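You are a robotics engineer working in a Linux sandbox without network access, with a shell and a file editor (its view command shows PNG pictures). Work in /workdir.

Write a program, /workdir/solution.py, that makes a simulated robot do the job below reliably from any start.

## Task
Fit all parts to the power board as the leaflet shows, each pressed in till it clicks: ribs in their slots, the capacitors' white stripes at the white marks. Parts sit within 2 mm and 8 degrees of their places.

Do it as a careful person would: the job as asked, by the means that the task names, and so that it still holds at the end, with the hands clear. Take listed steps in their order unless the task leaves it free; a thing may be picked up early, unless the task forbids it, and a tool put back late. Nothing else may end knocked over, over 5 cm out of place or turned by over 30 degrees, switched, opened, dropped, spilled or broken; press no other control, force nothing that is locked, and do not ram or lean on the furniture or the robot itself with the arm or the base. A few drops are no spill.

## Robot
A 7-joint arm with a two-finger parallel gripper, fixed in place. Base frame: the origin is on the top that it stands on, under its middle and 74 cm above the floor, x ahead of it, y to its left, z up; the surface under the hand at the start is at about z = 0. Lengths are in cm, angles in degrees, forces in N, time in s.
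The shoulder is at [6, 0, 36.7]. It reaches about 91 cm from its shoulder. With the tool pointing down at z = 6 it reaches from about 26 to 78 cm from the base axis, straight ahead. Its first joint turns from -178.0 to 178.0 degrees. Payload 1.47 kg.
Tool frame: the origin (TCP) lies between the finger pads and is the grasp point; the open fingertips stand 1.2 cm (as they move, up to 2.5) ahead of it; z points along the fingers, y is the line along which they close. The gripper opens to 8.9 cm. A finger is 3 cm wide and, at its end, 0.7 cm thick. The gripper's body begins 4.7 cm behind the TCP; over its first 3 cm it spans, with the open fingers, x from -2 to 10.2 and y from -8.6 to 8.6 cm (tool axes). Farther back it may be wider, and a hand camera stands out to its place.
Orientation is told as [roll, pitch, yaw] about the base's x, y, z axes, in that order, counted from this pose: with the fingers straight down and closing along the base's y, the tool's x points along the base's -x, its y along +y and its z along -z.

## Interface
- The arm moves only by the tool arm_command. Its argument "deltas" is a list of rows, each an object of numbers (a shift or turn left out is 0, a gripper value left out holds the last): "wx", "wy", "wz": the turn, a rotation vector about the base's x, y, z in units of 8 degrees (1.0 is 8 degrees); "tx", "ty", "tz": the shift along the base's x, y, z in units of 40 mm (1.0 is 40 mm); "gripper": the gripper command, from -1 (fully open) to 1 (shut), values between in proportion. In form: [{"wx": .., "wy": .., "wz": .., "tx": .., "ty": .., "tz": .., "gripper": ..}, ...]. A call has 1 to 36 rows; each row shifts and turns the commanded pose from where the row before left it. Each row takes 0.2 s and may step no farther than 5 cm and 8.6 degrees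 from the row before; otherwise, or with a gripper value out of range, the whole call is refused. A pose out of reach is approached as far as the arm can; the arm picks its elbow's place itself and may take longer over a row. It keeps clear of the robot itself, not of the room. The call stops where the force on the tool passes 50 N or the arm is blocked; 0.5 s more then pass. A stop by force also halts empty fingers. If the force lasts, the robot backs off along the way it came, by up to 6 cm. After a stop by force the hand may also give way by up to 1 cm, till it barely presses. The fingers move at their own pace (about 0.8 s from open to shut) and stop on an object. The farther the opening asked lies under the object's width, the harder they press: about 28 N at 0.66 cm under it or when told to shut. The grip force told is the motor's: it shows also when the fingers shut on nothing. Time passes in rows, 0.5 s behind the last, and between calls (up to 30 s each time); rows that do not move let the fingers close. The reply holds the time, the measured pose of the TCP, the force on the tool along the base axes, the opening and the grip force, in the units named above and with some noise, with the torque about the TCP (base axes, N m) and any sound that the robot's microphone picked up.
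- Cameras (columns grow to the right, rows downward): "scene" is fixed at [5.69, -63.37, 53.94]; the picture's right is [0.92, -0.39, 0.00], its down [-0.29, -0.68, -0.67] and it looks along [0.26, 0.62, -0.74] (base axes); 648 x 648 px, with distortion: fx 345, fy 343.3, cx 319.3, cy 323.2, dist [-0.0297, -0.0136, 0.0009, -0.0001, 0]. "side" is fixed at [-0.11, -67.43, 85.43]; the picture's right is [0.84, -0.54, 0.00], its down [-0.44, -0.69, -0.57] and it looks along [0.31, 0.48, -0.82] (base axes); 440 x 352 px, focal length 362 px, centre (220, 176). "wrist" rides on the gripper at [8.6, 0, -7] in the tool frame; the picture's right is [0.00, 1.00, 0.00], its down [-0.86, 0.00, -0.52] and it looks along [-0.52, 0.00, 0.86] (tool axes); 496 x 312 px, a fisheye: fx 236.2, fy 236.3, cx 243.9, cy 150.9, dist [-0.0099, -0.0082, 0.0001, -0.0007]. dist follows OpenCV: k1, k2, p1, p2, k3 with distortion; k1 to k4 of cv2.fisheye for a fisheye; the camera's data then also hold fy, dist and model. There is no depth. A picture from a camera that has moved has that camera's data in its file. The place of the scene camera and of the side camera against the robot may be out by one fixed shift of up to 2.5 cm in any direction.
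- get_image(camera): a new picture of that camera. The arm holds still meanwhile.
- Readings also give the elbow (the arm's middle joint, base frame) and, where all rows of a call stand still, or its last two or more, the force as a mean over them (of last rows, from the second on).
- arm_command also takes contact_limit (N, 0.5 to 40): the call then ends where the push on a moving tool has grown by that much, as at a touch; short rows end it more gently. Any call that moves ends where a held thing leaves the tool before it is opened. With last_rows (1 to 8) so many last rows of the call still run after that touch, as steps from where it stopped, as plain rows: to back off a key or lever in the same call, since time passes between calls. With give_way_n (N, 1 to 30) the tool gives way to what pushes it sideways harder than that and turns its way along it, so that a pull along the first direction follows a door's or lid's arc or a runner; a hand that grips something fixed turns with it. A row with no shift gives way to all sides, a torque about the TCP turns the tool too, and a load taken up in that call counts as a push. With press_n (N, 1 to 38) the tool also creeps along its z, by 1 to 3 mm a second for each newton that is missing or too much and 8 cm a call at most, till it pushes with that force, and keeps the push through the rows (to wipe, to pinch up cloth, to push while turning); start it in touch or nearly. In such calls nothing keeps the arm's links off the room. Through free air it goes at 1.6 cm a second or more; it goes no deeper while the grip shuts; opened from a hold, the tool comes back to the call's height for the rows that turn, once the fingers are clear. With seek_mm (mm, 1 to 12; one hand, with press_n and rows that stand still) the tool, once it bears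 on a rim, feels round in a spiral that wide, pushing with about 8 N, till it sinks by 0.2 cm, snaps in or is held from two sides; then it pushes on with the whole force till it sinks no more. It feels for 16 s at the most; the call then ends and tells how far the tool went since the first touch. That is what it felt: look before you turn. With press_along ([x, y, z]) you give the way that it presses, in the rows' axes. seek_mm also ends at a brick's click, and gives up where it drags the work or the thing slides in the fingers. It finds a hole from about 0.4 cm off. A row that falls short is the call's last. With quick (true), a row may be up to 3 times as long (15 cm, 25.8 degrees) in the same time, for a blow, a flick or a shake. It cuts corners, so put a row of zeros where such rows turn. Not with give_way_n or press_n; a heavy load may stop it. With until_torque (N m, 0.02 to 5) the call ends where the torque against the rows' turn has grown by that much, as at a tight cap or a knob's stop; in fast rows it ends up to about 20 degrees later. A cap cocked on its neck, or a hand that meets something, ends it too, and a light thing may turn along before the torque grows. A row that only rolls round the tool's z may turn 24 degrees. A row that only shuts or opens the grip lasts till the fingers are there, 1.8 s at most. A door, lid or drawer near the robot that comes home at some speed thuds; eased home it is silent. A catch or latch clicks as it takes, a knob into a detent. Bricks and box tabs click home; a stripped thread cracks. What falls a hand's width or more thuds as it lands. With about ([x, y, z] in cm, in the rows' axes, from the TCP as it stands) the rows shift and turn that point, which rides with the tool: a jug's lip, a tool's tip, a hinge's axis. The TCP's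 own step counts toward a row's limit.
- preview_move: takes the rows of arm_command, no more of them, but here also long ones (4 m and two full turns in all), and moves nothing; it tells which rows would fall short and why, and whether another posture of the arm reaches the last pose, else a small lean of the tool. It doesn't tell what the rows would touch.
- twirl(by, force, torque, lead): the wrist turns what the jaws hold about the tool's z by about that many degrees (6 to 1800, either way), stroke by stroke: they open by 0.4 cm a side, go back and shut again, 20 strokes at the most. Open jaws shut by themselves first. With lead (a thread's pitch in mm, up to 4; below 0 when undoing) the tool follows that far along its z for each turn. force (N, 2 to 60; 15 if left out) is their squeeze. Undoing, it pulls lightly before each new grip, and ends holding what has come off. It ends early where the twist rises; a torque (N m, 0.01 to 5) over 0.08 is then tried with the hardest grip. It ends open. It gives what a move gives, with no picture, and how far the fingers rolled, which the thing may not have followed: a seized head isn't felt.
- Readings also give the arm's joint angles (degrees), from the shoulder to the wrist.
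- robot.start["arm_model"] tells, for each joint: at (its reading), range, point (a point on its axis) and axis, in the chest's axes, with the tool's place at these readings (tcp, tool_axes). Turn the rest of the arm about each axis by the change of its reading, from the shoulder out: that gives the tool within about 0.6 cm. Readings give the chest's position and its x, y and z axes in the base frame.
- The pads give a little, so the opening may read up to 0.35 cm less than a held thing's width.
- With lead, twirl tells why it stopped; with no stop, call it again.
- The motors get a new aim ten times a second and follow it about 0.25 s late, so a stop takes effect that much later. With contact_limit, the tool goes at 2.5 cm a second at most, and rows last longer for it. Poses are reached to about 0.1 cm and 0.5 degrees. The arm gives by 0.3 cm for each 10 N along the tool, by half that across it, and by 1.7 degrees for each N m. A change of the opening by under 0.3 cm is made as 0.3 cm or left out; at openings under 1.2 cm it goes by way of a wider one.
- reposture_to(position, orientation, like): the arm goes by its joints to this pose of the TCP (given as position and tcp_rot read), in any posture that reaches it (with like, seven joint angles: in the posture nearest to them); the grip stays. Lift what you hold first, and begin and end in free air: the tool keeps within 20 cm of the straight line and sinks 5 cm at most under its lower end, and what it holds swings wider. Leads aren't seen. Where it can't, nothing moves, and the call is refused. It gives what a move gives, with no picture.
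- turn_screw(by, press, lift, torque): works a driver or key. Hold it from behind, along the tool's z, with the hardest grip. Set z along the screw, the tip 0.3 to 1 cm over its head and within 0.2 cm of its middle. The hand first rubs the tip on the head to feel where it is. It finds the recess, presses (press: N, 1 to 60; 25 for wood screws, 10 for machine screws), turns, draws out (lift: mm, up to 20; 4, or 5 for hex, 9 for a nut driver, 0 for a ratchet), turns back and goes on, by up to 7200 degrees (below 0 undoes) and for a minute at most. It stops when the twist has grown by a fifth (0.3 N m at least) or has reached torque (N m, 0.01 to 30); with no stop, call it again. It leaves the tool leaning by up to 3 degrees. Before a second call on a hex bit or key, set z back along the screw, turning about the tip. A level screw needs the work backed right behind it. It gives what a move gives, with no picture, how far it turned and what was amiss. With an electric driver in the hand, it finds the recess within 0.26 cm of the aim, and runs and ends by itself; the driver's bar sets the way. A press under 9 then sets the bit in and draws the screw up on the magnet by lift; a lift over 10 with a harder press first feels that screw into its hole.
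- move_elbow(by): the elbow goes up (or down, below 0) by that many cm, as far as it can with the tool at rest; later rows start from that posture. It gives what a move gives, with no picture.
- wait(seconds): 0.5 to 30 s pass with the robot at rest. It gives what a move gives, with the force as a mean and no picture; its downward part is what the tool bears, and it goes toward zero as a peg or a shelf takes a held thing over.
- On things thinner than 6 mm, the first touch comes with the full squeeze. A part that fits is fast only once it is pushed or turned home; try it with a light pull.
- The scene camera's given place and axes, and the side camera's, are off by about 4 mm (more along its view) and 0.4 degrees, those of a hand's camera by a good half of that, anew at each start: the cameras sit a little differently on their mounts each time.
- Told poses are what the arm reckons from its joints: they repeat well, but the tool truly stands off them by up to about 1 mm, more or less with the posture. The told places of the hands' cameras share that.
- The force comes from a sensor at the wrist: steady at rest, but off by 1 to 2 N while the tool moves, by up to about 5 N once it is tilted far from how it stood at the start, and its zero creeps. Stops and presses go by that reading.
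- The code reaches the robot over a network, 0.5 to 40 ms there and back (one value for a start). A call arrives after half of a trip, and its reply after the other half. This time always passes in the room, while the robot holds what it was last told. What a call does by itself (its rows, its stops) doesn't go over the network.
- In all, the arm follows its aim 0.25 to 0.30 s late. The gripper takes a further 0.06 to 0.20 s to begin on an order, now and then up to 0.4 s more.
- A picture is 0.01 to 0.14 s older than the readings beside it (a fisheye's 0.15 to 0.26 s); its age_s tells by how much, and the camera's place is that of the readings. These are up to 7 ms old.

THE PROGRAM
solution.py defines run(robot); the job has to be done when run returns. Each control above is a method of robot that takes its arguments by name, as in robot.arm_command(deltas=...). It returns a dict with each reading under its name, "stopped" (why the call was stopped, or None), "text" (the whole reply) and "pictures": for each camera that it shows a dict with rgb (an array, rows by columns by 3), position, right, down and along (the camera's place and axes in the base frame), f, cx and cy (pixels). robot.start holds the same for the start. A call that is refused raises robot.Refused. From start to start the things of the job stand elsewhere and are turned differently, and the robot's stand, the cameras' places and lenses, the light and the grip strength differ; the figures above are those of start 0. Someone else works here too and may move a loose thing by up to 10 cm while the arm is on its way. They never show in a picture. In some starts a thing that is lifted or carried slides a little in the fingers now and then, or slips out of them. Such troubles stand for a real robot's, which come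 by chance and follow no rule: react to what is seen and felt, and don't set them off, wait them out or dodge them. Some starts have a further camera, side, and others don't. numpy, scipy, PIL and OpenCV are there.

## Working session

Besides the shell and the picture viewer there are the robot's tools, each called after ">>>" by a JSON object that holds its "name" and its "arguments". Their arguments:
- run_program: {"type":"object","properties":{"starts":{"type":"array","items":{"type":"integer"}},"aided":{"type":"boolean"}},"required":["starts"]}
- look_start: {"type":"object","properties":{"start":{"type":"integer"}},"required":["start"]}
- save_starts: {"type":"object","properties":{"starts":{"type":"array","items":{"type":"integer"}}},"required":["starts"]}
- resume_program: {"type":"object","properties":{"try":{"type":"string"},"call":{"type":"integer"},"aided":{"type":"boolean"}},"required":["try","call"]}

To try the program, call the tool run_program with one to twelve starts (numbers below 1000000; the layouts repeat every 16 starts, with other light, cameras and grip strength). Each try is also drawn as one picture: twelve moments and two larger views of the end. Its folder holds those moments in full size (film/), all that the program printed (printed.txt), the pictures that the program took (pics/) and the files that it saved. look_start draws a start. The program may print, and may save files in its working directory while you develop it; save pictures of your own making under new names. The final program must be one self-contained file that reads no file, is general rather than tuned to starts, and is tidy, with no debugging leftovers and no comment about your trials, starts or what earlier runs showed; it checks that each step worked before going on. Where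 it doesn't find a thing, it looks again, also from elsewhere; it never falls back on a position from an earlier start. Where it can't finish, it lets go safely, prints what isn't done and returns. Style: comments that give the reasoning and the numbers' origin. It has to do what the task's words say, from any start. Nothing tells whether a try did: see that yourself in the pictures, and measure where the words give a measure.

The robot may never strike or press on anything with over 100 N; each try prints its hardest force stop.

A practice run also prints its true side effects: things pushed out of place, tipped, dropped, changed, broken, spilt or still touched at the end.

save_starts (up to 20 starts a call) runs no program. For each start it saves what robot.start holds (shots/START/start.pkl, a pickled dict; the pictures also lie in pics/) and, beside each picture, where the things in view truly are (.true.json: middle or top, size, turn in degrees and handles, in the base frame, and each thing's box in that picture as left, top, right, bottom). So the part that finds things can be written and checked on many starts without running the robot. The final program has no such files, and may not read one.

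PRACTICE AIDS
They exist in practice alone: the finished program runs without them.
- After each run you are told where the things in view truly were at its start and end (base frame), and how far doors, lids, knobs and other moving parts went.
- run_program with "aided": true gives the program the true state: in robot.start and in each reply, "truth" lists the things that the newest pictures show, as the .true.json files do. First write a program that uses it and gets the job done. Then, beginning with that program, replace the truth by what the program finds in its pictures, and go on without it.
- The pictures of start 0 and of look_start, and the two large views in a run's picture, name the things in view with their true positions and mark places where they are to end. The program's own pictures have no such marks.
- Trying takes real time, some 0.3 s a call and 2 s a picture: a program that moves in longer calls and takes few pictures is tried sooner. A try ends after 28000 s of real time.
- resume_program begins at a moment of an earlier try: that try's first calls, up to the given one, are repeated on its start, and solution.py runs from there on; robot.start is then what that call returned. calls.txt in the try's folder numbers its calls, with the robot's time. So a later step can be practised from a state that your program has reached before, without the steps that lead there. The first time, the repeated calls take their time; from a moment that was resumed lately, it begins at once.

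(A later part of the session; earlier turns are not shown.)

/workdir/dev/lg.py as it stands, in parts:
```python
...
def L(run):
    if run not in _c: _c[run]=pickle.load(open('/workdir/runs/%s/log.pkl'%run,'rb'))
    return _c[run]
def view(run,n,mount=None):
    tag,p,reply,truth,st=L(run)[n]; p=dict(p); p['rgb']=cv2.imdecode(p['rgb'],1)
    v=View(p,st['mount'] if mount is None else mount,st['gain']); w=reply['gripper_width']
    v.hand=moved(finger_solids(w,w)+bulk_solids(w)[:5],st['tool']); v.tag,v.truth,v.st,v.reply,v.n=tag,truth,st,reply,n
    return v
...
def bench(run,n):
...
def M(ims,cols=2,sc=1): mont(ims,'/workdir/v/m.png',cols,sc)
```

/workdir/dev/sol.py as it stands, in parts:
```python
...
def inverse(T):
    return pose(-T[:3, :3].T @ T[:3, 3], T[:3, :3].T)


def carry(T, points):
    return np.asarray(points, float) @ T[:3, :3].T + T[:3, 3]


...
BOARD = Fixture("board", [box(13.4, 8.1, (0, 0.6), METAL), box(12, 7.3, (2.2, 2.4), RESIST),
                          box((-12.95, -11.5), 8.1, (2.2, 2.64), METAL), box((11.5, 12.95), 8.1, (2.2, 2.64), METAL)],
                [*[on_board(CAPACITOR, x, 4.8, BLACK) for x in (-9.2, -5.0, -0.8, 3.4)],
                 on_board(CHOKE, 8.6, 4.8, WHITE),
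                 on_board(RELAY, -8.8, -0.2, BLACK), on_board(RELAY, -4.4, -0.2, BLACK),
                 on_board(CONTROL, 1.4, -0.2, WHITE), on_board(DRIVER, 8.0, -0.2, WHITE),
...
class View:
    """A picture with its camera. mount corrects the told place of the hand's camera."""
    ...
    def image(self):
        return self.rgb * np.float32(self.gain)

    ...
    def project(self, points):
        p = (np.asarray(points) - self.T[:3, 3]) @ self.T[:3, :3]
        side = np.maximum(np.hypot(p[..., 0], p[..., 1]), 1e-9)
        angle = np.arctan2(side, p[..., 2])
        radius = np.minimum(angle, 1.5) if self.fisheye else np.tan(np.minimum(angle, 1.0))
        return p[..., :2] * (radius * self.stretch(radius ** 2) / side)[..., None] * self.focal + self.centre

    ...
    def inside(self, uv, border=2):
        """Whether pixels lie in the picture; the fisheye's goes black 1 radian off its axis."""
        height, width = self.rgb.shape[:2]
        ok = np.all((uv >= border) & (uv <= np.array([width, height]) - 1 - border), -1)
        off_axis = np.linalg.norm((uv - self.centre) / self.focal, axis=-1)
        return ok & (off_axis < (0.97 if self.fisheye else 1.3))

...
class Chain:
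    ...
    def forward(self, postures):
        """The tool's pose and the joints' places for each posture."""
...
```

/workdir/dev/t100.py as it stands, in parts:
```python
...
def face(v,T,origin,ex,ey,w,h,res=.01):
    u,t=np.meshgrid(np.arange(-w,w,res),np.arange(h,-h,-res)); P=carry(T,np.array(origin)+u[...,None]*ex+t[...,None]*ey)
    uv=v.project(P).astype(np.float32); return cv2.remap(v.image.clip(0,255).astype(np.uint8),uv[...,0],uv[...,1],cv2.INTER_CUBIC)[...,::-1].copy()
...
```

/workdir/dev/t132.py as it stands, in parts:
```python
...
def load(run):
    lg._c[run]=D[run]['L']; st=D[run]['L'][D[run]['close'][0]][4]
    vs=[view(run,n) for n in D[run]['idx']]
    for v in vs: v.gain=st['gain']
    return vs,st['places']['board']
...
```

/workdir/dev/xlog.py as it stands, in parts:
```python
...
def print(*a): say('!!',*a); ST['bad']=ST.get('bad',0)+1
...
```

View /workdir/runs/029_start114/film.png

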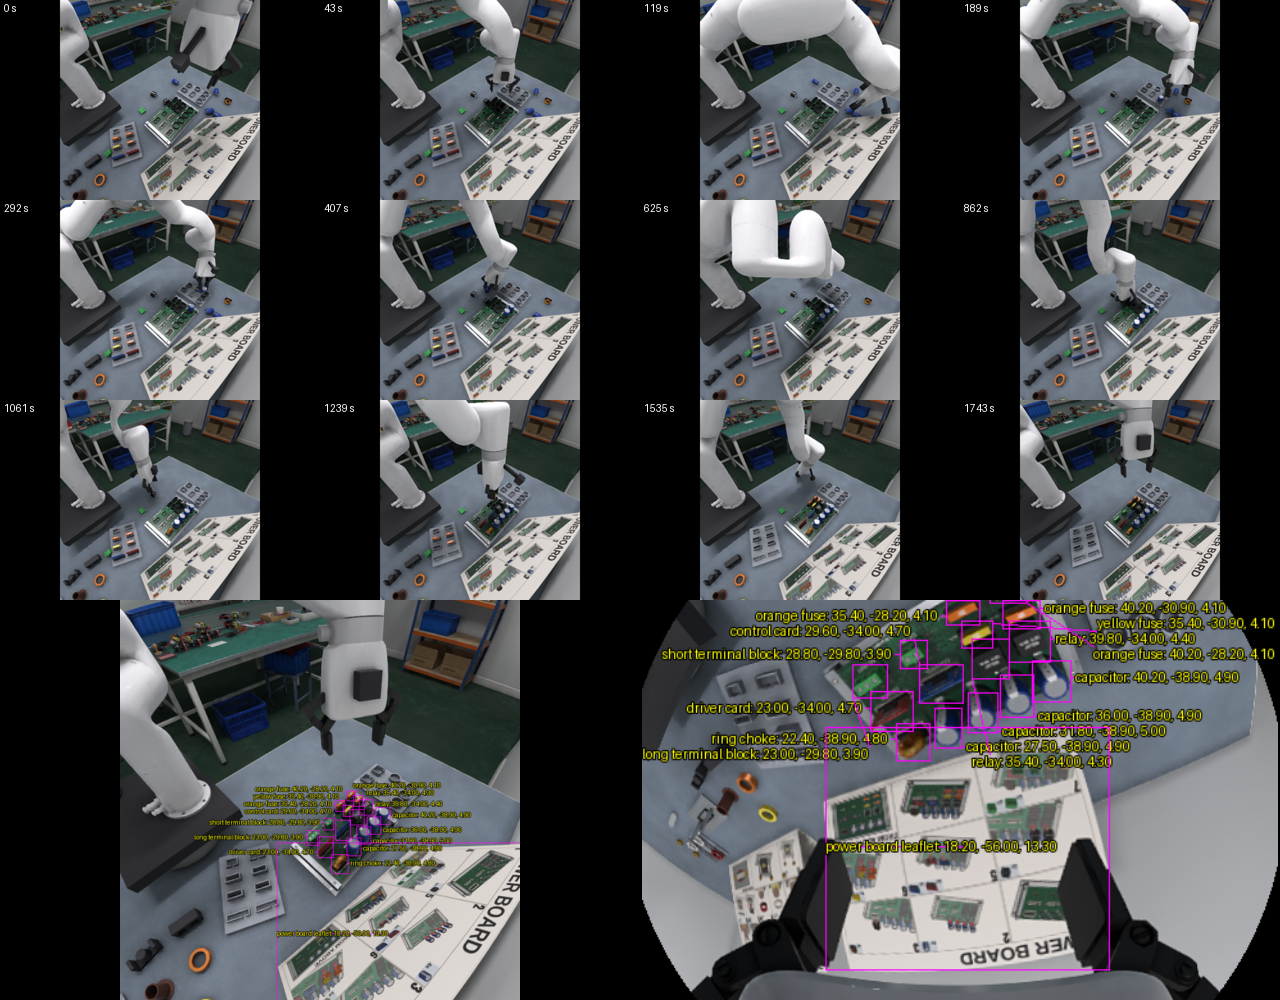

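```bash
cd /workdir; sed -n 1p runs/030_start113/log.txt | cut -c1-600; sed -n 90,104p runs/030_start113/log.txt | cut -c1-220; sed -n 138,150p runs/030_start113/log.txt | cut -c1-220; cat dev/src/60_hand.py
```

```text
 100 SURVEY #16 mount [0.06 0.13 0.14][-0.3  0.1 -0.1] ['[ 24.71 -23.51   0.  ][   0.1   -0.1 -135.2]', '[  7.22 -42.5   -0.  ][   0.     0.  -112.7]', '[38.76 -2.2  -0.  ][   0.     0.  -136.2]'] leaf ['[ 46.5  -45.24  13.25][   0.     0.  -135.3]', '[ -1.88 -90.19  13.25][   0.     0.  -135.3]'] ['dri', 'con', 'ora', 'ora', 'ora', 'yel', 'cap', 'cap'] real 119
 641     heard: snap
 642   bear  12@0.86 15@0.55 18@0.36 1@0.36 side N 3 drift 0.07 rot 0.8
 642   let go at [ 28.76 -26.17   5.12] f [3. 1. 1.]
 651   stripe #66 turned 2.1 ERR[-0.15 -0.15  0.01] tilt 0/1 yaw -1
 651 SOCKET 3 capacitor real 677
 651 TAKE capacitor at [ 54. -17.   2.] cost 12.6 w 2.9 mg 0.25 lean 62->30 ring nests up
 660   hover #67 moved [-0.03  0.08 -0.  ] ERR[-0.14 -0.08  0.01] tilt 90/90 yaw -89
 663    STOP stopped in row 7: the arm was blocked (forearm on something outside); the commanded pose is now the measured o fill/take/grasp/glide/follow/follow
 663 !! capacitor: the fingers met something
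 680 EXAMINE [ 54. -17.   2.] #68-70 capac ERR[-0.08 -0.18  0.04] tilt 90/90 yaw -88 []
 680 TAKE capacitor at [ 54. -17.   2.] cost 12.9 w 2.9 mg 0.25 lean 36->60 ring nests up
 691   hover #71 moved [-0.04 -0.02 -0.  ] ERR[-0.12 -0.2   0.04] tilt 90/90 yaw -88
 695   took w 3.00 grip 28
 707   hold #72 sh 0.30 e 0.82 tip 0 gain 1.00 d [-0.04 -0.01 -0.  ] ERR[-0.03  0.    0.19] tilt 0/1 yaw 1 
 707   socket d [0.03 0.15] e 0.38
 930   seek 3 f [-1.  0.  8.] off [0.15 0.25 0.12]  it sank and bears again, or
 935     heard: snap
 936   bear  9@0.25 16@0.19 24@0.14 1@0.14 side N 2 drift 0.02 rot 0.5
 936   let go at [ 22.17 -32.85   4.81] f [ 2. -0.  1.]
 939 SOCKET 5 relay real 956
 956 EXAMINE [56. -6.  1.] #91-93 relay ERR[-0.07 -0.16  0.  ] tilt 90/90 yaw -0 []
 956 TAKE relay at [56. -6.  1.] cost 9.7 w 2.8 mg 0.60 lean 45->45 table[ 50. -10.] up
 956 !! relay: out of reach
 973 EXAMINE [56. -6.  1.] #94-96 relay ERR[-0.05 -0.15  0.  ] tilt 90/90 yaw -0 []
 993 EXAMINE [23. -6.  2.] #97-99 relay ERR[-0.04 -0.09 -0.03] tilt 90/90 yaw -1 []
 993 TAKE relay at [56. -6.  1.] cost 11.4 w 2.8 mg 0.25 lean 30->60 table[ 50. -10.] up
1010   hover #100 moved [ 0.06  0.05 -0.  ] ERR[ 0.01 -0.11  0.  ] tilt 90/90 yaw -0
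1014   took w 2.79 grip 28


# ------------------------------------------------------------------------- handling

class Hand:
    """Takes, carries, sets down and presses. hold: the held part's pose in the tool frame.
    doubt: by how much its height may be off, once it has slid. origin: where it was taken from.
    share: how badly it fitted the last picture."""

    def __init__(self, bench):
        self.bench, self.arm, self.eye = bench, bench.arm, bench.eye
        self.part = self.hold = self.width = self.doubt = self.origin = self.share = None

    def holds(self):
        return self.part is not None and self.arm.width > max(0.5 * self.width, self.width - 0.6)

    def last_look(self, part):
        """The shift to where the part is seen from just over it; it may have been moved meanwhile."""
        view, others = self.eye.snap(), self.bench.solids(without=part)
        matches = watching([view], part.kind, part.T, others, 0.05, 0.6)
        if not matches:
            return 0 * Z
        fit = align(matches, part.T, CLOSING_IN, (part.T, UNTURNED))
        shift, aside = weighed(view, part.T[:3, 3], fit.T[:3, 3], np.diag([0.15, 0.15, 0.04]) ** 2)
        # A part in its place gives a share under 0.55 and lies under 0.4 aside. One that
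        # has been found there again after such a doubt just shows badly from here.
        lenience = 0.15 * part.doubted
        if fit.share > 0.6 + lenience or fit.edges < 0.38 - lenience or aside > 0.45 + lenience:
            part.doubted += 1
            raise Moved("it isn't where it was")
        standing = part.kind in TERMINALS and lean(part.T[:3, 2]) < 20
        if standing and screws_seen([view], part.kind, fit.T, others) < -0.05:
            raise Trouble("it stands on its head")
        return shift * [1, 1, 0]

    def grasp(self, move):
        arm, bench, part = self.arm, self.bench, move.part
        tool = part.T @ move.G
        rise = rise_from(part, tool)
        arm.opening = opening_for(move.width, move.margin)
        arm.travel(shifted(tool, rise), bench.room())
        part.T = shifted(part.T, self.last_look(part))
        tool = part.T @ move.G
        arm.must(arm.glide(shifted(tool, 0.8 * rise), rest=1))
        part.studied = False
        if arm.glide(tool, pace=0.5, contact_limit=6, rest=1):
            raise Trouble("the fingers met something")
        arm.settle(tool)
        arm.set_opening(max(move.width - 1.1, 0))      # that's the full squeeze, but they can't slam shut
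        if abs(arm.width - move.width) > 0.3 + 0.03 * move.width:
            gripped = arm.width
            arm.set_opening(max(opening_for(move.width, move.margin), gripped + 0.4))
            raise Trouble(f"the grip is {gripped:.2f} wide, not {move.width:.2f}")
        # The pads centre it and square it up; what is off in their plane stays so.
        planned, axis = inverse(move.G), move.G[2, :3] * (part.kind is CAPACITOR)
        off = offset(inverse(arm.tool) @ part.T, planned)
        bench.parts.remove(part)
        self.part, self.width, self.doubt, self.share = part, arm.width, 0, 1
        self.set_hold(nudged(planned, off * [1, 0, 1, 0, 1, 0] + np.r_[0, 0, 0, axis * (axis @ off[3:])]))

    def take(self, move):
        arm, part = self.arm, move.part
        self.grasp(move)
        self.origin = self.bench.nest_at(part.T[:3, 3], [part.kind]) or Goal(part.T)
        self.origin.T = part.T
        limit = 35 if self.origin.fixture is BOARD else 14      # a socket grips, and the board is fixed
        arm.must(arm.glide(shifted(arm.aim, 2.4 * Z), pace=0.4, contact_limit=limit, rest=1))

    def set_hold(self, hold):
        self.hold, self.arm.load = hold, carry(hold, self.part.kind.points)

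    def check_hold(self, view):
        """See how the part sits in the fingers: it may have slid down or tipped in the pads' plane.
        A single picture easily mistakes how it's tipped, so only a clear gain counts for that."""
        if not self.holds():
            raise Trouble("it has slipped out")
        kind, tool = self.part.kind, self.arm.tool
        T, axes, up = tool @ self.hold, tool[:3, :3], way_out(tool)
        matches = watching([view], kind, T, self.bench.solids(), 0.05, 2.4)
        starts = [shifted(T, -slide * up) for slide in (0, 0.7, 1.4, 2.1)]
        fit = min((align(matches, start, CLOSING_IN, (start, UNTURNED)) for start in starts),
                  key=lambda fit: fit.left + 0.5 * np.sum(np.cross(up, (fit.T - T)[:3, 3]) ** 2))
        tipped = align(matches, fit.T, CLOSING_IN, (fit.T, belief([0.5, 0.5, 0.5, 0.05, 15, 0.05], axes)))
        rotation = T[:3, :3]
        if apart(tipped.T, T)[1] > 10 and tipped.left < 0.8 * fit.left:
            fit, rotation = tipped, tipped.T[:3, :3]
        before, self.share = self.share, fit.share
        if fit.share > max(FITS, before + 0.3):
            raise Trouble("it has been wrenched round in the fingers")
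        gripped = axes @ np.diag([0.12, 0.02, 0.12]) ** 2 @ axes.T
        shift, aside = weighed(view, T[:3, 3], fit.T[:3, 3], gripped)
        slide = weighed(view, T[:3, 3], fit.T[:3, 3], 3 * gripped + np.outer(up, up))[0]
        slid = aside > 0.28 and slide @ up < -0.25
        # A slide must explain the picture clearly better than any shift at the old height does.
        as_high = belief([0.2, 0.2, 0.005, 0.05, 0.05, 0.05])
        mistaken = slid and fit.left > 0.88 * align(matches, T, CLOSING_IN, (T, as_high)).left
        # A card shows only its edge, which tells less than the look before the grasp did.
        if fit.share < FITS + 0.12 and not mistaken and (slid or kind not in CARDS):
            self.set_hold(inverse(tool) @ pose(T[:3, 3] + (slide if slid else shift), rotation))
            self.doubt = max(self.doubt, 0.4 * slid)

    def check_socket(self, view, goal):
        """The goal as this picture shows it, which cancels the arm's own error at this posture."""
        place, at = self.bench.places[goal.fixture], goal.socket.floor[:3, 3]
        near = Model(goal.fixture.frame + [solid for socket in goal.fixture.sockets
                                           if across(socket.floor[:3, 3], at) < 7.5 for solid in socket.solids])
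        others = self.bench.solids(without=goal.fixture) + moved(self.part.kind.solids, self.arm.tool @ self.hold)
        match = Match(view, near, place, others, slack=1)
        steady = belief([0.15, 0.15, 0.03, 0.05, 0.05, 0.3])
        fit, other = (align([match], T, CLOSING_IN[1:], (T, steady), edges_only=True)
                      for T in (place, match.slid_into_place(place, 0.8)))
        fit = other if other.edges > fit.edges + 0.04 else fit
        if goal.fixture is not BOARD and fit.edges < 0.3:       # in its place it gives over 0.4
            raise Moved("the block isn't where it was")
        T = fit.T @ inverse(place) @ goal.T
        return shifted(goal.T, (T - goal.T)[:3, 3] * [1, 1, 0])

    def approach(self, goal):
        """Bring the part down on its goal till it touches; gives the goal's pose as seen from there."""
        arm, room = self.arm, self.bench.room()
        rim = goal.socket.kind.depth if goal.socket else 0
        arm.travel(shifted(goal.T, (rim + 1.5) * Z) @ inverse(self.hold), room)
        for _ in range(3):
            view, before, arm.zero = self.eye.snap(), self.hold, arm.force
            self.check_hold(view)
            T = self.check_socket(view, goal) if goal.socket else goal.T
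            shift, tip = apart(self.hold, before)
            if shift < 0.3 and tip < 4:
                break
            arm.must(arm.glide(shifted(T, (rim + 1.5) * Z) @ inverse(self.hold), rest=1))
        if not room.takes_hand((T @ inverse(self.hold))[None], self.width, self.width + 0.3, 0)[0]:
            raise Trouble("the way it sits in the fingers leaves them no room")
        over = shifted(T, (rim + 0.5) * Z) @ inverse(self.hold)
        if not arm.glide(over, pace=0.4, contact_limit=4, rest=1):
            arm.settle(over)
            arm.glide(shifted(arm.aim, -(rim + 1.3) * Z), pace=0.15, contact_limit=3)
        if not self.holds():
            raise Trouble("it has slipped out")
        return T

    def height_over(self, T):
        return (self.arm.tool @ self.hold)[2, 3] - T[2, 3]

    def works_in(self, T, force, width):
        """Whether a part that has touched a socket gets inside: pushed straight, else by feeling
        round, width mm wide. Inside, it rests on the catch, at most 0.7 over its seat."""
        arm, clicks, touched = self.arm, self.arm.clicks, self.height_over(T)
        arm.press(force)
        low_enough = np.clip(touched - 0.3, 0.4 - self.doubt, 0.72 + self.doubt)
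        inside = arm.clicks > clicks or self.height_over(T) < low_enough
        if not inside:
            sank = "sank" in (arm.press(force, seek_mm=width) or "")
            inside = arm.clicks > clicks or self.height_over(T) < (1.0 if sank else 0.72) + self.doubt * sank
        arm.press(1)
        return inside

    def enter(self, goal):
        """Bring the part into its socket or nest, or on to the table; gives the goal's true pose.
        A block stands loose, and a hard push or a wide spiral would drag it along."""
        arm, kind, clicks = self.arm, self.part.kind, self.arm.clicks
        for force, width in ((14, 3), (14, 5), (14, 7)) if goal.final else ((6, 2), (6, 3), (6, 3)):
            T = self.approach(goal)
            # It touches too early if it has slid down in the fingers unseen.
            self.doubt = np.clip(self.height_over(T) - kind.depth, self.doubt, 0.8)
            if not goal.final and self.height_over(T) < (0.7 if goal.socket else 2.5):
                return T
            if goal.socket and (arm.clicks > clicks or self.works_in(T, force, width)):
                return T
            arm.must(arm.glide(shifted(arm.aim, (kind.depth + 1 - self.height_over(T)) * Z), pace=0.5))
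        raise Trouble("it doesn't go down there")

    def set_down(self, goal):
        part = self.part
        part.T = self.enter(goal)
        # A part that was misread touches down too early or too late. What stands flat stays
        # as it's put; a capacitor may lean in its nest, and anything may roll.
        part.sure &= abs(self.height_over(part.T)) < 0.3
        part.studied = part.sure and goal.T[2, 2] > 0.99 and part.kind is not CAPACITOR
        part.doubted = 0
        self.let_go()

    def let_go(self):
        """Open as far as there is room, and rise."""
        arm, rise = self.arm, 5 * way_out(self.arm.tool)
        if self.part:
            rise = rise_from(self.part, arm.tool)
            margin = margins_at(self.bench.room(), arm.tool[None], np.round([arm.width], 1))[0]
            arm.set_opening(opening_for(arm.width, margin))
            self.bench.parts.append(self.part)
        self.part = arm.load = None
        arm.glide(shifted(arm.aim, rise), pace=0.8, rest=1)

    def insert(self, goal):
        """Into the board's socket, and home. At 25 to 33 N a part slides in the grip; what
        needs more is pressed with the fingertips."""
        arm, part, clicks = self.arm, self.part, self.arm.clicks
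        T = self.enter(goal)
        if arm.clicks == clicks:
            arm.bear_down(38, (T @ inverse(self.hold))[2, 3] - 0.15)
        part.T = self.bench.places[BOARD] @ goal.socket.seat
        self.let_go()
        if arm.clicks == clicks and not self.press_home(part):
            raise Trouble("it doesn't go home")
        part.socket = goal.socket

    def press_home(self, part):
        """Press on its top with the shut fingertips (a card's edge must lie across their seam).
        Tells whether it's home: it clicks, or its top is felt to be where it belongs."""
        arm, room, clicks = self.arm, self.bench.room(without=[part]), self.arm.clicks
        top = carry(part.T, part.kind.half[2] * Z)
        yaws = (90, 270, 60, 120, 240, 300) if part.kind in CARDS else range(0, 360, 30)
        tools = np.array([pose(top + tip_reach(0) * Z, part.T[:3, :3] @ turn(Z, yaw) @ DOWN) for yaw in yaws])
        costs = tightness(margins_at(room, tools, np.zeros(len(tools))))
        costs += [arm.chain.best(tool, room, arm.joints)[1] for tool in tools]
        tool = tools[costs.argmin()]
        arm.set_opening(0)
        arm.travel(shifted(tool, 1.8 * Z), self.bench.room())
        arm.settle(shifted(tool, 1.8 * Z))
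        arm.zero = arm.force
        there = bool(arm.glide(shifted(arm.aim, -2.2 * Z), pace=0.2, contact_limit=3))
        if there:
            arm.bear_down(42, tool[2, 3] - 0.4)
        home = there and (arm.clicks > clicks or abs(arm.tool[2, 3] - tool[2, 3]) < 0.25)
        arm.glide(shifted(arm.aim, 3 * Z), pace=0.8, rest=1)
        return home

    def slide(self, slide):
        arm = self.arm
        arm.set_opening(slide.opening)
        arm.travel(shifted(slide.first, 5 * Z), self.bench.room())
        if not arm.glide(slide.first, pace=0.5, contact_limit=4, rest=1):
            arm.set_opening(0)
            arm.glide(slide.last, pace=0.5, contact_limit=14, rest=1)
            arm.set_opening(slide.opening)
        back = unit((slide.first - slide.last)[:3, 3]) * (not slide.opening)        # off what has been pushed
        arm.glide(shifted(arm.aim, 6 * Z + back), pace=1.0, rest=1)

    def twist(self, move):
        """Turn a capacitor in its socket."""
        part = move.part
        self.grasp(move)
        part.T = pose(part.T[:3, 3], move.goal.T[:3, :3])
        self.arm.must(self.arm.follow(line(self.arm.aim, part.T @ inverse(self.hold), swing=2), rest=2))
        part.T = move.goal.T
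        self.let_go()
```

```bash
cd /workdir; grep -n "LEAFLET" dev/src/*.py | head; sed -n '/^LEAFLET/,/^def find_leaflets/p' dev/src/40_find.py | head -50; cat dev/src/35_eye.py | sed -n 1,70p; grep -l "forearm\|blocked" runs/0[12]*/log.txt | while read f; do echo $f; grep "STOP.*blocked" $f | cut -c1-200; done
```

```text
dev/src/40_find.py:118:LEAFLET_FACE = pose(rotation=turn(X, 63.2))
dev/src/40_find.py:119:LEAFLET = [box(21, (0, 29.7), (-0.3, 0), WHITE).placed(LEAFLET_FACE), box(21, (13, 19.3), (0, 26.5), WHITE)]
dev/src/40_find.py:127:    points = carry(LEAFLET_FACE, inner + outer)
dev/src/50_bench.py:93:        self.leaflets = [solid for T in leaflets for solid in moved(LEAFLET, T)]
LEAFLET_FACE = pose(rotation=turn(X, 63.2))
LEAFLET = [box(21, (0, 29.7), (-0.3, 0), WHITE).placed(LEAFLET_FACE), box(21, (13, 19.3), (0, 26.5), WHITE)]


def find_leaflets(views, board):


def looking(target, distance, yaw, slant, above=0.0):
    """The tool pose whose camera sees a point from a distance, along a line that runs towards
    yaw and is slant off the vertical, `above` degrees over the picture's middle."""
    sight = turn(Z, yaw) @ turn(Y, -slant) @ -Z
    R = turn(Z, yaw) @ turn(Y, 31 - slant - above) @ DOWN       # the camera leans in by 31 degrees
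    return pose(np.asarray(target) - distance * sight - R @ CAMERA[:3, 3], R)


class Eye:
    """The hand's camera, with what has been found out about its colours and its mount."""

    def __init__(self, arm):
        self.arm, self.gain, self.mount = arm, 1.0, np.eye(4)

    def snap(self):
        view = View(self.arm.robot.get_image(camera="wrist")["pictures"]["wrist"], self.mount, self.gain)
        width = self.arm.width
        view.hand = moved(finger_solids(width, width) + bulk_solids(width)[:5], self.arm.tool)
        return view

    def overlook(self, place, room, furthest=56):
        """A picture of a place from 43 cm up, where the hand passes over the leaflets."""
        foot = self.arm.chain.shoulder * [1, 1, 0]
        out = (place - foot) * [1, 1, 0]
        tools, costs = [], []
        for radius, twist in itertools.product(np.linspace(38, furthest, 4), range(-90, 91, 30)):
            camera = foot + radius * unit(out) + 43 * Z
            tool = looking(place, np.linalg.norm(place - camera), heading(-out) + twist, 0, 2)
            tilt = np.cross(-Z, unit(place - camera))
            tools.append(shifted(nudged(pose(), np.r_[0, 0, 0, tilt]) @ shifted(tool, -place), place))
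            costs.append(abs(radius - np.linalg.norm(out)) / 12 + abs(twist) / 150)
        return self.look_from(np.array(tools), np.array(costs), room)

    def look_at(self, target, room, earlier=(), distances=(17, 22, 28), sides=(), within=0):
        """A close picture of a point, from as new a side as the room and the arm allow;
        if sides are given, from within so many degrees of one of these directions."""
        options = np.array([(distance, yaw, slant, above) for distance in distances for yaw in range(0, 360, 20)
                            for slant, above in ((8, 8), (22, 8), (38, 8), (38, -8), (52, -8))])
        tools = np.array([looking(target, *option) for option in options])
        sights = (tools @ CAMERA)[:, :3, 3] - target
        costs = (options[:, 0] - distances[0]) / 6 + np.abs(options[:, 2] - 38) / 30 + (options[:, 3] < 0) / 3
        for view in earlier:
            costs += 6 * np.maximum(1 - between(sights, view.T[:3, 3] - target) / 65, 0)
        if len(sides):
            costs += np.maximum(np.min([between(sights, side) for side in sides], 0) - within, 0) / 3
        on_sight = target + sights[:, None] * np.linspace(0.25, 1, 10)[:, None]
        unhidden = np.all(on_sight[..., 2] > room.height(on_sight, 0.9), 1)
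        return self.look_from(tools[unhidden], costs[unhidden], room)

    def look_from(self, tools, costs, room):
        """A picture from one of these poses: the cheapest, counting the arm's effort."""
        ranked = []
        for n in sorted(np.flatnonzero(room.takes_hand(tools, WIDEST, WIDEST, 1.3)), key=lambda n: costs[n]):
            if len(ranked) >= 12 and costs[n] > min(ranked)[0] - 0.3:
                break
            effort = self.arm.chain.best(tools[n], room, self.arm.joints, step=8.0)[1]
            if np.isfinite(effort):
                ranked.append((costs[n] + effort / 2, n))
        self.arm.opening = WIDEST
        for _, n in sorted(ranked)[:6]:
            try:
                self.arm.travel(tools[n], room)
                return self.snap()
            except Trouble as trouble:
                print("No view from there:", trouble)
        raise Trouble("can't get a view")

    def calibrate(self, views, board, others):
runs/017_start17/log.txt
1194    STOP stopped in row 4: the arm was blocked; the commanded pose is now the measured one fill/set_down/enter/approach/glide/follow/follow
runs/025_start49/log.txt
 852    STOP stopped in row 5: the arm was blocked; the commanded pose is now the measured one fill/set_down/enter/approach/travel/follow/follow
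 902    STOP stopped in row 5: the arm was blocked; the commanded pose is now the measured one fill/set_down/enter/approach/travel/follow/follow
1070    STOP stopped in row 5: the arm was blocked; the commanded pose is now the measured one fill/set_down/enter/approach/travel/follow/follow
runs/026_start65/log.txt
 961    STOP stopped in row 4: the arm was blocked; the commanded pose is now the measured one fill/set_down/enter/approach/glide/follow/follow
runs/027_start86/log.txt
1558    STOP stopped in row 12: the arm was blocked (hand on something outside); the commanded pose is now the measured one fill/take/grasp/travel/follow/follow
```

```bash
cd /workdir/dev; cat > t141.py <<'E'
from lg import *
import lg,re
def show(run,n):
    b=bench(run,n); st=L(run)[n][4]; q=st['joints']; ch=b.arm.chain
    tools,J=ch.forward(q[None]); B=inverse(b.places[BOARD])
    print(run,n,L(run)[n][0][-40:],'t',L(run)[n][2]['time_s'],'q',q.round(0),'elbow told',L(run)[n][2]['elbow'])
    print('  base frame j3,j4,j6,tcp',J[0,[3,4,6]].round(0).tolist(),tools[0,:3,3].round(0))
    print('  board frame',carry(B,J[0,[3,4,5,6]]).round(0).tolist(),'wall y',(carry(B,b.wall[0].T[:3,3])[1]-4).round(1),'leaf',[carry(B,s.T[:3,3]).round(0).tolist() for s in b.leaflets[1::2]])
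show('030_start113',67)
for run,t in(('017_start17',1194),('025_start49',852),('025_start49',902),('025_start49',1070),('026_start65',961)):
    try:
        Lg=L(run); n=max(i for i,e in enumerate(Lg) if e[2]['time_s']<=t+1); show(run,n); show(run,n+1)
    except Exception as e: print(run,e)
E
python3 t141.py; grep -B4 -A3 "STOP.*blocked" ../runs/025_start49/log.txt ../runs/026_start65/log.txt ../runs/017_start17/log.txt -h | cut -c1-150
```

```text
030_start113 67 fill/take/grasp/last_look t 659.6 q [-30.  61.  10. 141.  -4. -83. -34.] elbow told [30.9, -13.3, 46.2]
  base frame j3,j4,j6,tcp [[31.0, -13.0, 46.0], [28.0, -6.0, 12.0], [39.0, -11.0, 14.0]] [ 52. -15.   7.]
  board frame [[-11.0, -3.0, 46.0], [-15.0, -10.0, 12.0], [-15.0, -10.0, 12.0], [-19.0, 2.0, 14.0]] wall y 34.2 leaf [[-0.0, 31.0, 13.0], [66.0, 29.0, 13.0]]
017_start17 149 run/fill/set_down/enter/approach t 1192.2 q [ -50.   77.   47.   81.   -7.   81. -129.] elbow told [27.79, -20.1, 39.8]
  base frame j3,j4,j6,tcp [[28.0, -20.0, 40.0], [57.0, -18.0, 21.0], [59.0, -10.0, 12.0]] [53.  1.  4.]
  board frame [[-4.0, -0.0, 40.0], [-26.0, 20.0, 21.0], [-26.0, 20.0, 21.0], [-34.0, 15.0, 12.0]] wall y 34.1 leaf [[0.0, 31.0, 13.0], [65.0, 28.0, 13.0]]
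017_start17 150 run/fill/set_down/enter/approach t 1196.5 q [ -50.   77.   47.   81.   -7.   81. -130.] elbow told [27.7, -20.1, 39.81]
  base frame j3,j4,j6,tcp [[28.0, -20.0, 40.0], [57.0, -18.0, 21.0], [59.0, -10.0, 12.0]] [53.  1.  4.]
  board frame [[-4.0, -0.0, 40.0], [-26.0, 20.0, 21.0], [-26.0, 20.0, 21.0], [-34.0, 15.0, 12.0]] wall y 34.1 leaf [[0.0, 31.0, 13.0], [65.0, 28.0, 13.0]]
025_start49 100 fill/take/grasp/last_look t 838.0 q [ -8.  55.   6.  77. -12.  78.  -7.] elbow told [32.91, -3.1, 49.2]
  base frame j3,j4,j6,tcp [[33.0, -3.0, 49.0], [63.0, -4.0, 32.0], [65.0, -5.0, 20.0]] [58. -6.  7.]
  board frame [[-20.0, -8.0, 49.0], [-41.0, 14.0, 32.0], [-41.0, 14.0, 32.0], [-42.0, 15.0, 20.0]] wall y 34.6 leaf [[0.0, 31.0, 13.0], [65.0, 29.0, 13.0]]
025_start49 101 cover/empty_hand/set_down/enter/approach t 860.8 q [  6.  58. -13.  77.   4.  76. -16.] elbow told [33.48, 1.5, 48.1]
  base frame j3,j4,j6,tcp [[33.0, 2.0, 48.0], [64.0, -3.0, 30.0], [65.0, -4.0, 18.0]] [58. -6.  5.]
  board frame [[-24.0, -11.0, 48.0], [-42.0, 13.0, 30.0], [-42.0, 13.0, 30.0], [-42.0, 15.0, 18.0]] wall y 34.6 leaf [[0.0, 31.0, 13.0], [65.0, 29.0, 13.0]]
025_start49 105 fill/take/grasp/last_look t 888.6 q [ -8.  55.   6.  78. -12.  77.  -8.] elbow told [32.8, -3.0, 49.4]
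  base frame j3,j4,j6,tcp [[33.0, -3.0, 49.0], [63.0, -4.0, 32.0], [65.0, -4.0, 20.0]] [58. -6.  7.]
  board frame [[-20.0, -9.0, 49.0], [-41.0, 14.0, 32.0], [-41.0, 14.0, 32.0], [-42.0, 15.0, 20.0]] wall y 34.6 leaf [[0.0, 31.0, 13.0], [65.0, 29.0, 13.0]]
025_start49 106 cover/empty_hand/set_down/enter/approach t 910.6 q [  5.  57. -12.  77.   3.  75. -16.] elbow told [33.42, 1.38, 48.21]
  base frame j3,j4,j6,tcp [[33.0, 1.0, 48.0], [63.0, -3.0, 30.0], [65.0, -4.0, 18.0]] [58. -6.  5.]
  board frame [[-24.0, -11.0, 48.0], [-42.0, 13.0, 30.0], [-42.0, 13.0, 30.0], [-42.0, 15.0, 18.0]] wall y 34.6 leaf [[0.0, 31.0, 13.0], [65.0, 29.0, 13.0]]
025_start49 119 fill/take/grasp/last_look t 1057.1 q [-16.  57.  19.  77. -22.  80.  -2.] elbow told [32.6, -6.08, 48.71]
  base frame j3,j4,j6,tcp [[33.0, -6.0, 49.0], [63.0, -4.0, 32.0], [65.0, -4.0, 20.0]] [58. -6.  7.]
  board frame [[-18.0, -7.0, 49.0], [-41.0, 14.0, 32.0], [-41.0, 14.0, 32.0], [-42.0, 15.0, 20.0]] wall y 34.6 leaf [[0.0, 31.0, 13.0], [65.0, 29.0, 13.0]]
025_start49 120 cover/empty_hand/set_down/enter/approach t 1078.3 q [  6.  58. -12.  77.   3.  75. -16.] elbow told [33.5, 1.51, 48.1]
  base frame j3,j4,j6,tcp [[33.0, 2.0, 48.0], [63.0, -2.0, 30.0], [65.0, -4.0, 18.0]] [58. -6.  5.]
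  board frame [[-24.0, -11.0, 48.0], [-42.0, 13.0, 30.0], [-42.0, 13.0, 30.0], [-42.0, 15.0, 18.0]] wall y 34.6 leaf [[0.0, 31.0, 13.0], [65.0, 29.0, 13.0]]
026_start65 103 _fill2/fill/set_down/enter/approach t 959.2 q [ -52.   78.   49.   82.   -9.   81. -128.] elbow told [27.3, -20.61, 39.51]
  base frame j3,j4,j6,tcp [[27.0, -21.0, 40.0], [57.0, -18.0, 21.0], [59.0, -10.0, 12.0]] [53.  1.  5.]
  board frame [[-4.0, -0.0, 40.0], [-26.0, 19.0, 21.0], [-26.0, 19.0, 21.0], [-34.0, 15.0, 12.0]] wall y 34.1 leaf [[0.0, 31.0, 13.0], [65.0, 28.0, 13.0]]
026_start65 104 choose/examine/examine/look_at/look_from t 969.7 q [ 18.  24.  -9. 126. -17.  37. -56.] elbow told [22.0, 4.39, 61.4]
  base frame j3,j4,j6,tcp [[22.0, 4.0, 61.0], [46.0, 7.0, 36.0], [52.0, 8.0, 25.0]] [52.  4. 11.]
  board frame [[-18.0, -22.0, 61.0], [-36.0, -7.0, 36.0], [-36.0, -7.0, 36.0], [-41.0, -2.0, 25.0]] wall y 34.1 leaf [[0.0, 31.0, 13.0], [65.0, 28.0, 13.0]]
 828 EXAMINE [57. -6.  2.] #97-99 relay ERR[-0.07 -0.04  0.07] tilt 90/90 yaw -0 []
 828 TAKE relay at [56. -6.  1.] cost 8.5 w 2.8 mg 0.60 lean 30->60 table[52.  3.] up
 838   hover #100 moved [ 0.02  0.02 -0.  ] ERR[-0.05 -0.02  0.07] tilt 90/90 yaw -0
 842   took w 2.80 grip 28
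 852    STOP stopped in row 5: the arm was blocked; the commanded pose is now the measured one fill/set_down/enter/approach/travel/follow/follow
 852 !! relay: stopped in row 5: the arm was blocked; the commanded pose is now the measured one
 861   hold #101 sh 0.23 e 0.84 tip 0 gain 1.00 d [0. 0. 0.] ERR[-0.05 -0.06  0.06] tilt 90/90 yaw -0 
 864   touch f [0. 0. 1.] off [0.01 0.   0.01] 
--
 880 EXAMINE [56. -6.  1.] #102-104 relay ERR[-0.07  0.02  0.06] tilt 90/90 yaw 0 []
 880 TAKE relay at [56. -6.  1.] cost 10.7 w 2.8 mg 0.40 lean 30->60 table[52.  3.] up
 889   hover #105 moved [ 0.03  0.02 -0.  ] ERR[-0.04  0.04  0.06] tilt 90/90 yaw 0
 893   took w 2.80 grip 28
 902    STOP stopped in row 5: the arm was blocked; the commanded pose is now the measured one fill/set_down/enter/approach/travel/follow/follow
 902 !! relay: stopped in row 5: the arm was blocked; the commanded pose is now the measured one
 911   hold #106 sh 0.26 e 0.82 tip 1 gain 0.99 d [-0.02 -0.01 -0.  ] ERR[-0.    0.03  0.02] tilt 90/90 yaw 0 
 914   touch f [-1.  0.  1.] off [-0.02 -0.01  0.02] 
--
1048 SOCKET 6 relay real 1555
1048 TAKE relay at [56. -6.  1.] cost 12.7 w 2.8 mg 0.40 lean 30->60 table[52.  3.] up
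1057   hover #119 moved [ 0.1   0.03 -0.  ] ERR[ 0.09 -0.    0.07] tilt 90/90 yaw 1
1061   took w 2.80 grip 28
1070    STOP stopped in row 5: the arm was blocked; the commanded pose is now the measured one fill/set_down/enter/approach/travel/follow/follow
1070 !! relay: stopped in row 5: the arm was blocked; the commanded pose is now the measured one
1078   hold #120 sh 0.24 e 0.83 tip 1 gain 1.00 d [-0.03 -0.02 -0.  ] ERR[0.06 0.05 0.01] tilt 90/90 yaw 1 
1082   touch f [0. 0. 1.] off [-0.02  0.01  0.05] 
--
 933 TAKE relay at [56. -6.  1.] cost 8.6 w 2.8 mg 0.60 lean 30->60 table[52.  4.] up
 943   hover #102 moved [ 0.02 -0.   -0.  ] ERR[-0.06  0.05 -0.  ] tilt 90/90 yaw -1
 946   took w 2.80 grip 28
 959   hold #103 sh 0.27 e 0.85 tip 2 gain 0.94 d [-0.03 -0.02 -0.  ] ERR[-0.02 -0.01 -0.07] tilt 0/0 yaw 1 
 961    STOP stopped in row 4: the arm was blocked; the commanded pose is now the measured one fill/set_down/enter/approach/glide/follow/follow
 961   touch f [-0.  0. -0.] off [0.23 0.02 0.85] stopped in row 4: the arm was blocked; the commanded pose is
 961   let go at [51.73  3.52  2.75] f [-0. -0. -1.]
 976 EXAMINE [52.  4.  2.] #104-106 relay ERR[-0.07  0.09  0.02] tilt 0/0 yaw -1 []
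--
1172 TAKE relay at [57. -6.  1.] cost 9.1 w 2.8 mg 0.60 lean 30->60 table[52.  4.] up
1180   hover #148 moved [ 0.04  0.01 -0.  ] ERR[0.07 0.05 0.01] tilt 90/90 yaw -0
1184   took w 2.79 grip 28
1192   hold #149 sh 0.44 e 0.57 aside 0.09 tip 1 gain 1.00 d [-0.05 -0.03 -0.  ] ERR[ 0.06 -0.01  0.04] tilt 0/0 yaw -1 
1194    STOP stopped in row 4: the arm was blocked; the commanded pose is now the measured one fill/set_down/enter/approach/glide/follow/follow
1194   touch f [-0.  0.  0.] off [-0.01 -0.    0.9 ] stopped in row 4: the arm was blocked; the commanded pose is
1196   hold #150 sh 0.47 e 0.57 aside 0.06 tip 1 gain 0.99 d [-0.03 -0.02 -0.  ] ERR[ 0.   -0.07  0.06] tilt 0/0 yaw -1 
1201   touch f [1. 1. 2.] off [ 0.06 -0.03  0.04] 
```

```bash
cd /workdir/dev; cat > t142.py <<'E'
from lg import *
import glob
ims=[cv2.imread(f) for f in ['/workdir/shots/1/pics/'+x for x in ('000_scene.png',)] if cv2.imread(f) is not None]
print(glob.glob('/workdir/shots/1/pics/*'))
for n in (2,3,67): ims.append(view('030_start113',n).image.clip(0,255).astype(np.uint8)[...,::-1])
ims=[cv2.resize(i,(int(i.shape[1]*420/i.shape[0]),420)) for i in ims]
M(ims,2)
E
python3 t142.py
```

```text
['/workdir/shots/1/pics/000_wrist.true.json', '/workdir/shots/1/pics/000_scene.png', '/workdir/shots/1/pics/000_side.true.json', '/workdir/shots/1/pics/000_wrist.json', '/workdir/shots/1/pics/000_scene.json', '/workdir/shots/1/pics/000_scene.true.json', '/workdir/shots/1/pics/000_wrist.png', '/workdir/shots/1/pics/000_side.json', '/workdir/shots/1/pics/000_side.png']
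```

```bash
cd /workdir/runs/029_start114; ls pics | tail -4; cat pics/100_wrist.json | tr -d ' \n' | cut -c1-600; echo; python3 - <<'E'
import json,glob,numpy as np
calls=[l.split() for l in open('calls.txt')]
gi=[(int(c[0]),float(c[1])) for c in calls if c[3].startswith('get_image')]
fs=sorted(glob.glob('pics/*_wrist.json'))[1:]
print(len(gi),len(fs))
prev=0
for (n,t),f in zip(gi,fs):
    j=json.load(open(f)); j=j.get('camera',j)
    if t>1180: print(f[5:8],n,t,np.round(j['position']),np.round(j['along'],1),'swings',sum(c[3].startswith('reposture') for c in calls[prev:n]))
    prev=n
E
sed -n 1p ../030_start114/log.txt | cut -c1-420
```

```text
983_wrist.json
983_wrist.png
987_wrist.json
987_wrist.png

157 157
630 728 1195.3 [60. -5. 15.] [-0.5  0.  -0.9] swings 2
639 734 1204.1 [ 40. -43.  17.] [-0.   0.5 -0.9] swings 0
652 745 1222.3 [-17. -30.  15.] [ 0.6  0.5 -0.7] swings 2
659 760 1241.0 [ -7. -13.  15.] [-0.1 -0.5 -0.9] swings 8
663 776 1281.6 [  4. -28.  12.] [-0.7  0.2 -0.7] swings 2
669 791 1299.3 [-26. -23.  15.] [ 0.7 -0.  -0.7] swings 8
674 805 1319.2 [ 54. -47.  19.] [-0.7 -0.2 -0.7] swings 1
678 808 1323.7 [ 38. -34.  15.] [ 0.1 -0.7 -0.7] swings 1
681 811 1328.2 [ 28. -40.  24.] [ 0.5 -0.5 -0.7] swings 1
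684 817 1345.8 [ 45. -15.  14.] [-0.7 -0.  -0.7] swings 3
687 828 1360.4 [ 33. -28.  11.] [ 0.1  0.7 -0.7] swings 4
691 842 1381.1 [30. -6. 14.] [ 0.4 -0.6 -0.7] swings 2
695 859 1400.0 [ 35. -11.  17.] [ 0.1 -0.5 -0.9] swings 10
709 875 1424.8 [64. -6.  7.] [-0.9  0.  -0.5] swings 3
717 882 1439.3 [60. -6. 15.] [-0.5  0.  -0.9] swings 4
727 885 1442.9 [ 35. -43.  17.] [ 0.   0.5 -0.9] swings 1
755 887 1457.8 [  6. -34.  16.] [-0.5  0.2 -0.9] swings 0
773 892 1481.6 [ 38. -34.  17.] [-0.5  0.  -0.9] swings 2
783 907 1502.2 [ 12. -37.  16.] [-0.5  0.2 -0.9] swings 8
789 915 1512.2 [ 31. -34.  17.] [-0.5  0.  -0.9] swings 1
800 918 1515.6 [  4. -19.  16.] [-0.2 -0.5 -0.9] swings 1
816 921 1520.7 [ 35. -39.  18.] [-0.   0.5 -0.9] swings 1
832 925 1532.5 [ 10. -22.  16.] [-0.2 -0.5 -0.9] swings 1
847 942 1552.4 [ 40. -39.  18.] [-0.   0.5 -0.9] swings 11
862 953 1568.7 [  6. -39.  20.] [ 0.1  0.7 -0.7] swings 3
865 962 1579.1 [ 18. -22.  16.] [-0.7 -0.2 -0.7] swings 3
868 977 1601.6 [  0. -19.  16.] [ 0.4 -0.3 -0.9] swings 2
874 985 1617.6 [ 16. -30.  16.] [-0.5  0.2 -0.9] swings 5
887 990 1623.7 [ 49. -28.  18.] [-0.5  0.  -0.9] swings 2
902 994 1634.7 [ -5. -19.  16.] [ 0.5 -0.2 -0.9] swings 1
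920 1007 1649.4 [ 44. -28.  18.] [-0.5  0.  -0.9] swings 7
936 1013 1657.7 [ -9. -34.  14.] [ 0.4  0.6 -0.7] swings 0
943 1016 1660.8 [ -2. -15.  15.] [-0.1 -0.5 -0.9] swings 1
946 1019 1664.4 [  9. -30.  12.] [-0.7  0.2 -0.7] swings 1
949 1024 1673.5 [  7. -25.  15.] [-0.7  0.  -0.7] swings 2
954 1038 1688.3 [  2. -24.  16.] [-0.3 -0.1 -1. ] swings 8
969 1046 1698.8 [52.  6. 12.] [-0.  -0.5 -0.9] swings 1
977 1058 1712.3 [60.  4. 14.] [-0.6 -0.5 -0.7] swings 5
980 1070 1731.8 [ 54. -13.  14.] [-0.1  0.7 -0.7] swings 2
983 1073 1734.6 [42.  1. 14.] [ 0.7 -0.2 -0.7] swings 1
987 1076 1739.0 [ 52. -15.   8.] [ 0.   0.9 -0.5] swings 1
 108 SURVEY #16 mount [ 0.04  0.14 -0.19][-0.5  0.   0.1] ['[ 30.88 -34.1   -0.  ][  0.   -0.2 179.8]', '[  4.61 -25.91  -0.  ][  0.    0.  152.7]', '[ 54.69 -32.8   -0.  ][  0.    0.  179.6]'] leaf ['[ 20.32 -60.54  13.25][  0.    0.  172.9]', '[-34.38 -62.64  13.25][  0.    0.  178.9]'] ['rel', 'dri', 'sho?', 'con', 'ora', 'ora', 'ora', 'yel'] real 122cat: pics/100_wrist.json: No such file or directory
```

```bash
cd /workdir/dev; cat > t143.py <<'E'
from lg import *
import json,glob,os
d='/workdir/runs/029_start114/'
calls={int(l.split()[0]):(float(l.split()[1]),l.split()[3]) for l in open(d+'calls.txt')}
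fs=sorted(glob.glob(d+'pics/*_wrist.json'),key=lambda f:int(os.path.basename(f).split('_')[0]))
b=bench('030_start114',20); face=b.leaflets[0]
rim=carry(face.T,np.array([(x,y,1) for x in (-1,1) for y in np.linspace(-1,1,40)]+[(x,-1,1) for x in np.linspace(-1,1,50)])*face.half)
ims=[]; prev=0
for f in fs:
    n=int(os.path.basename(f).split('_')[0]); t=calls.get(n,(0,))[0]
    j=json.load(open(f)); j=j.get('camera',j)
    if t>1230:
        p=dict(j); im=cv2.imread(f[:-4]+'png'); p['rgb']=im[...,::-1]
        v=View(p,np.eye(4),1.0); uv=v.project(rim); ok=v.inside(uv,5)
        print(n,t,np.round(j['position']),np.round(j['along'],1),'sw',sum(calls[k][1].startswith('repo') for k in range(prev+1,n)),ok.sum())
        if ok.sum()>20:
            for u,w in uv[ok].astype(int): cv2.circle(im,(u,w),1,(0,0,255),-1)
            cv2.putText(im,'%d %.0fs'%(n,t),(5,20),0,.7,(0,255,255),2); ims.append(im)
    prev=n
M(ims[:12],3,.85)
E
python3 t143.py
```

```text
755 1236.0 [  6. -34.  16.] [-0.5  0.2 -0.9] sw 6 13
773 1277.7 [ 38. -34.  17.] [-0.5  0.  -0.9] sw 3 54
783 1291.0 [ 12. -37.  16.] [-0.5  0.2 -0.9] sw 2 26
789 1298.2 [ 31. -34.  17.] [-0.5  0.  -0.9] sw 5 49
800 1312.9 [  4. -19.  16.] [-0.2 -0.5 -0.9] sw 0 40
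816 1345.8 [ 35. -39.  18.] [-0.   0.5 -0.9] sw 6 0
832 1368.9 [ 10. -22.  16.] [-0.2 -0.5 -0.9] sw 4 45
847 1388.2 [ 40. -39.  18.] [-0.   0.5 -0.9] sw 2 0
862 1406.3 [  6. -39.  20.] [ 0.1  0.7 -0.7] sw 10 0
865 1410.3 [ 18. -22.  16.] [-0.7 -0.2 -0.7] sw 0 48
868 1413.5 [  0. -19.  16.] [ 0.4 -0.3 -0.9] sw 0 46
874 1424.7 [ 16. -30.  16.] [-0.5  0.2 -0.9] sw 3 21
887 1457.8 [ 49. -28.  18.] [-0.5  0.  -0.9] sw 5 59
902 1495.4 [ -5. -19.  16.] [ 0.5 -0.2 -0.9] sw 6 44
920 1520.7 [ 44. -28.  18.] [-0.5  0.  -0.9] sw 6 57
936 1546.6 [ -9. -34.  14.] [ 0.4  0.6 -0.7] sw 7 0
943 1554.1 [ -2. -15.  15.] [-0.1 -0.5 -0.9] sw 4 38
946 1557.9 [  9. -30.  12.] [-0.7  0.2 -0.7] sw 0 2
949 1563.0 [  7. -25.  15.] [-0.7  0.  -0.7] sw 0 7
954 1569.7 [  2. -24.  16.] [-0.3 -0.1 -1. ] sw 2 16
969 1591.0 [52.  6. 12.] [-0.  -0.5 -0.9] sw 3 1
977 1601.6 [60.  4. 14.] [-0.6 -0.5 -0.7] sw 2 80
980 1608.3 [ 54. -13.  14.] [-0.1  0.7 -0.7] sw 1 0
983 1614.1 [42.  1. 14.] [ 0.7 -0.2 -0.7] sw 2 0
987 1621.0 [ 52. -15.   8.] [ 0.   0.9 -0.5] sw 0 0
1005 1648.5 [51. -9. 15.] [-0.   0.5 -0.9] sw 8 0
1016 1660.8 [ 51. -14.  14.] [ 0.   0.5 -0.9] sw 1 0
1025 1674.4 [ 29. -38.  16.] [-0.   0.5 -0.9] sw 3 0
1040 1691.7 [ 28. -27.  14.] [-0.4  0.6 -0.7] sw 8 0
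1049 1702.7 [ 13. -15.  14.] [ 0.5 -0.2 -0.9] sw 1 37
1054 1709.0 [ 33. -10.  11.] [-0.5 -0.4 -0.7] sw 2 52
1058 1712.3 [ 13. -18.  13.] [ 0.5 -0.  -0.9] sw 2 27
1071 1733.6 [ 52. -11.  11.] [ 0.   0.5 -0.9] sw 2 0
1077 1742.5 [ 57. -12.  14.] [-0.4  0.6 -0.7] sw 1 0
```

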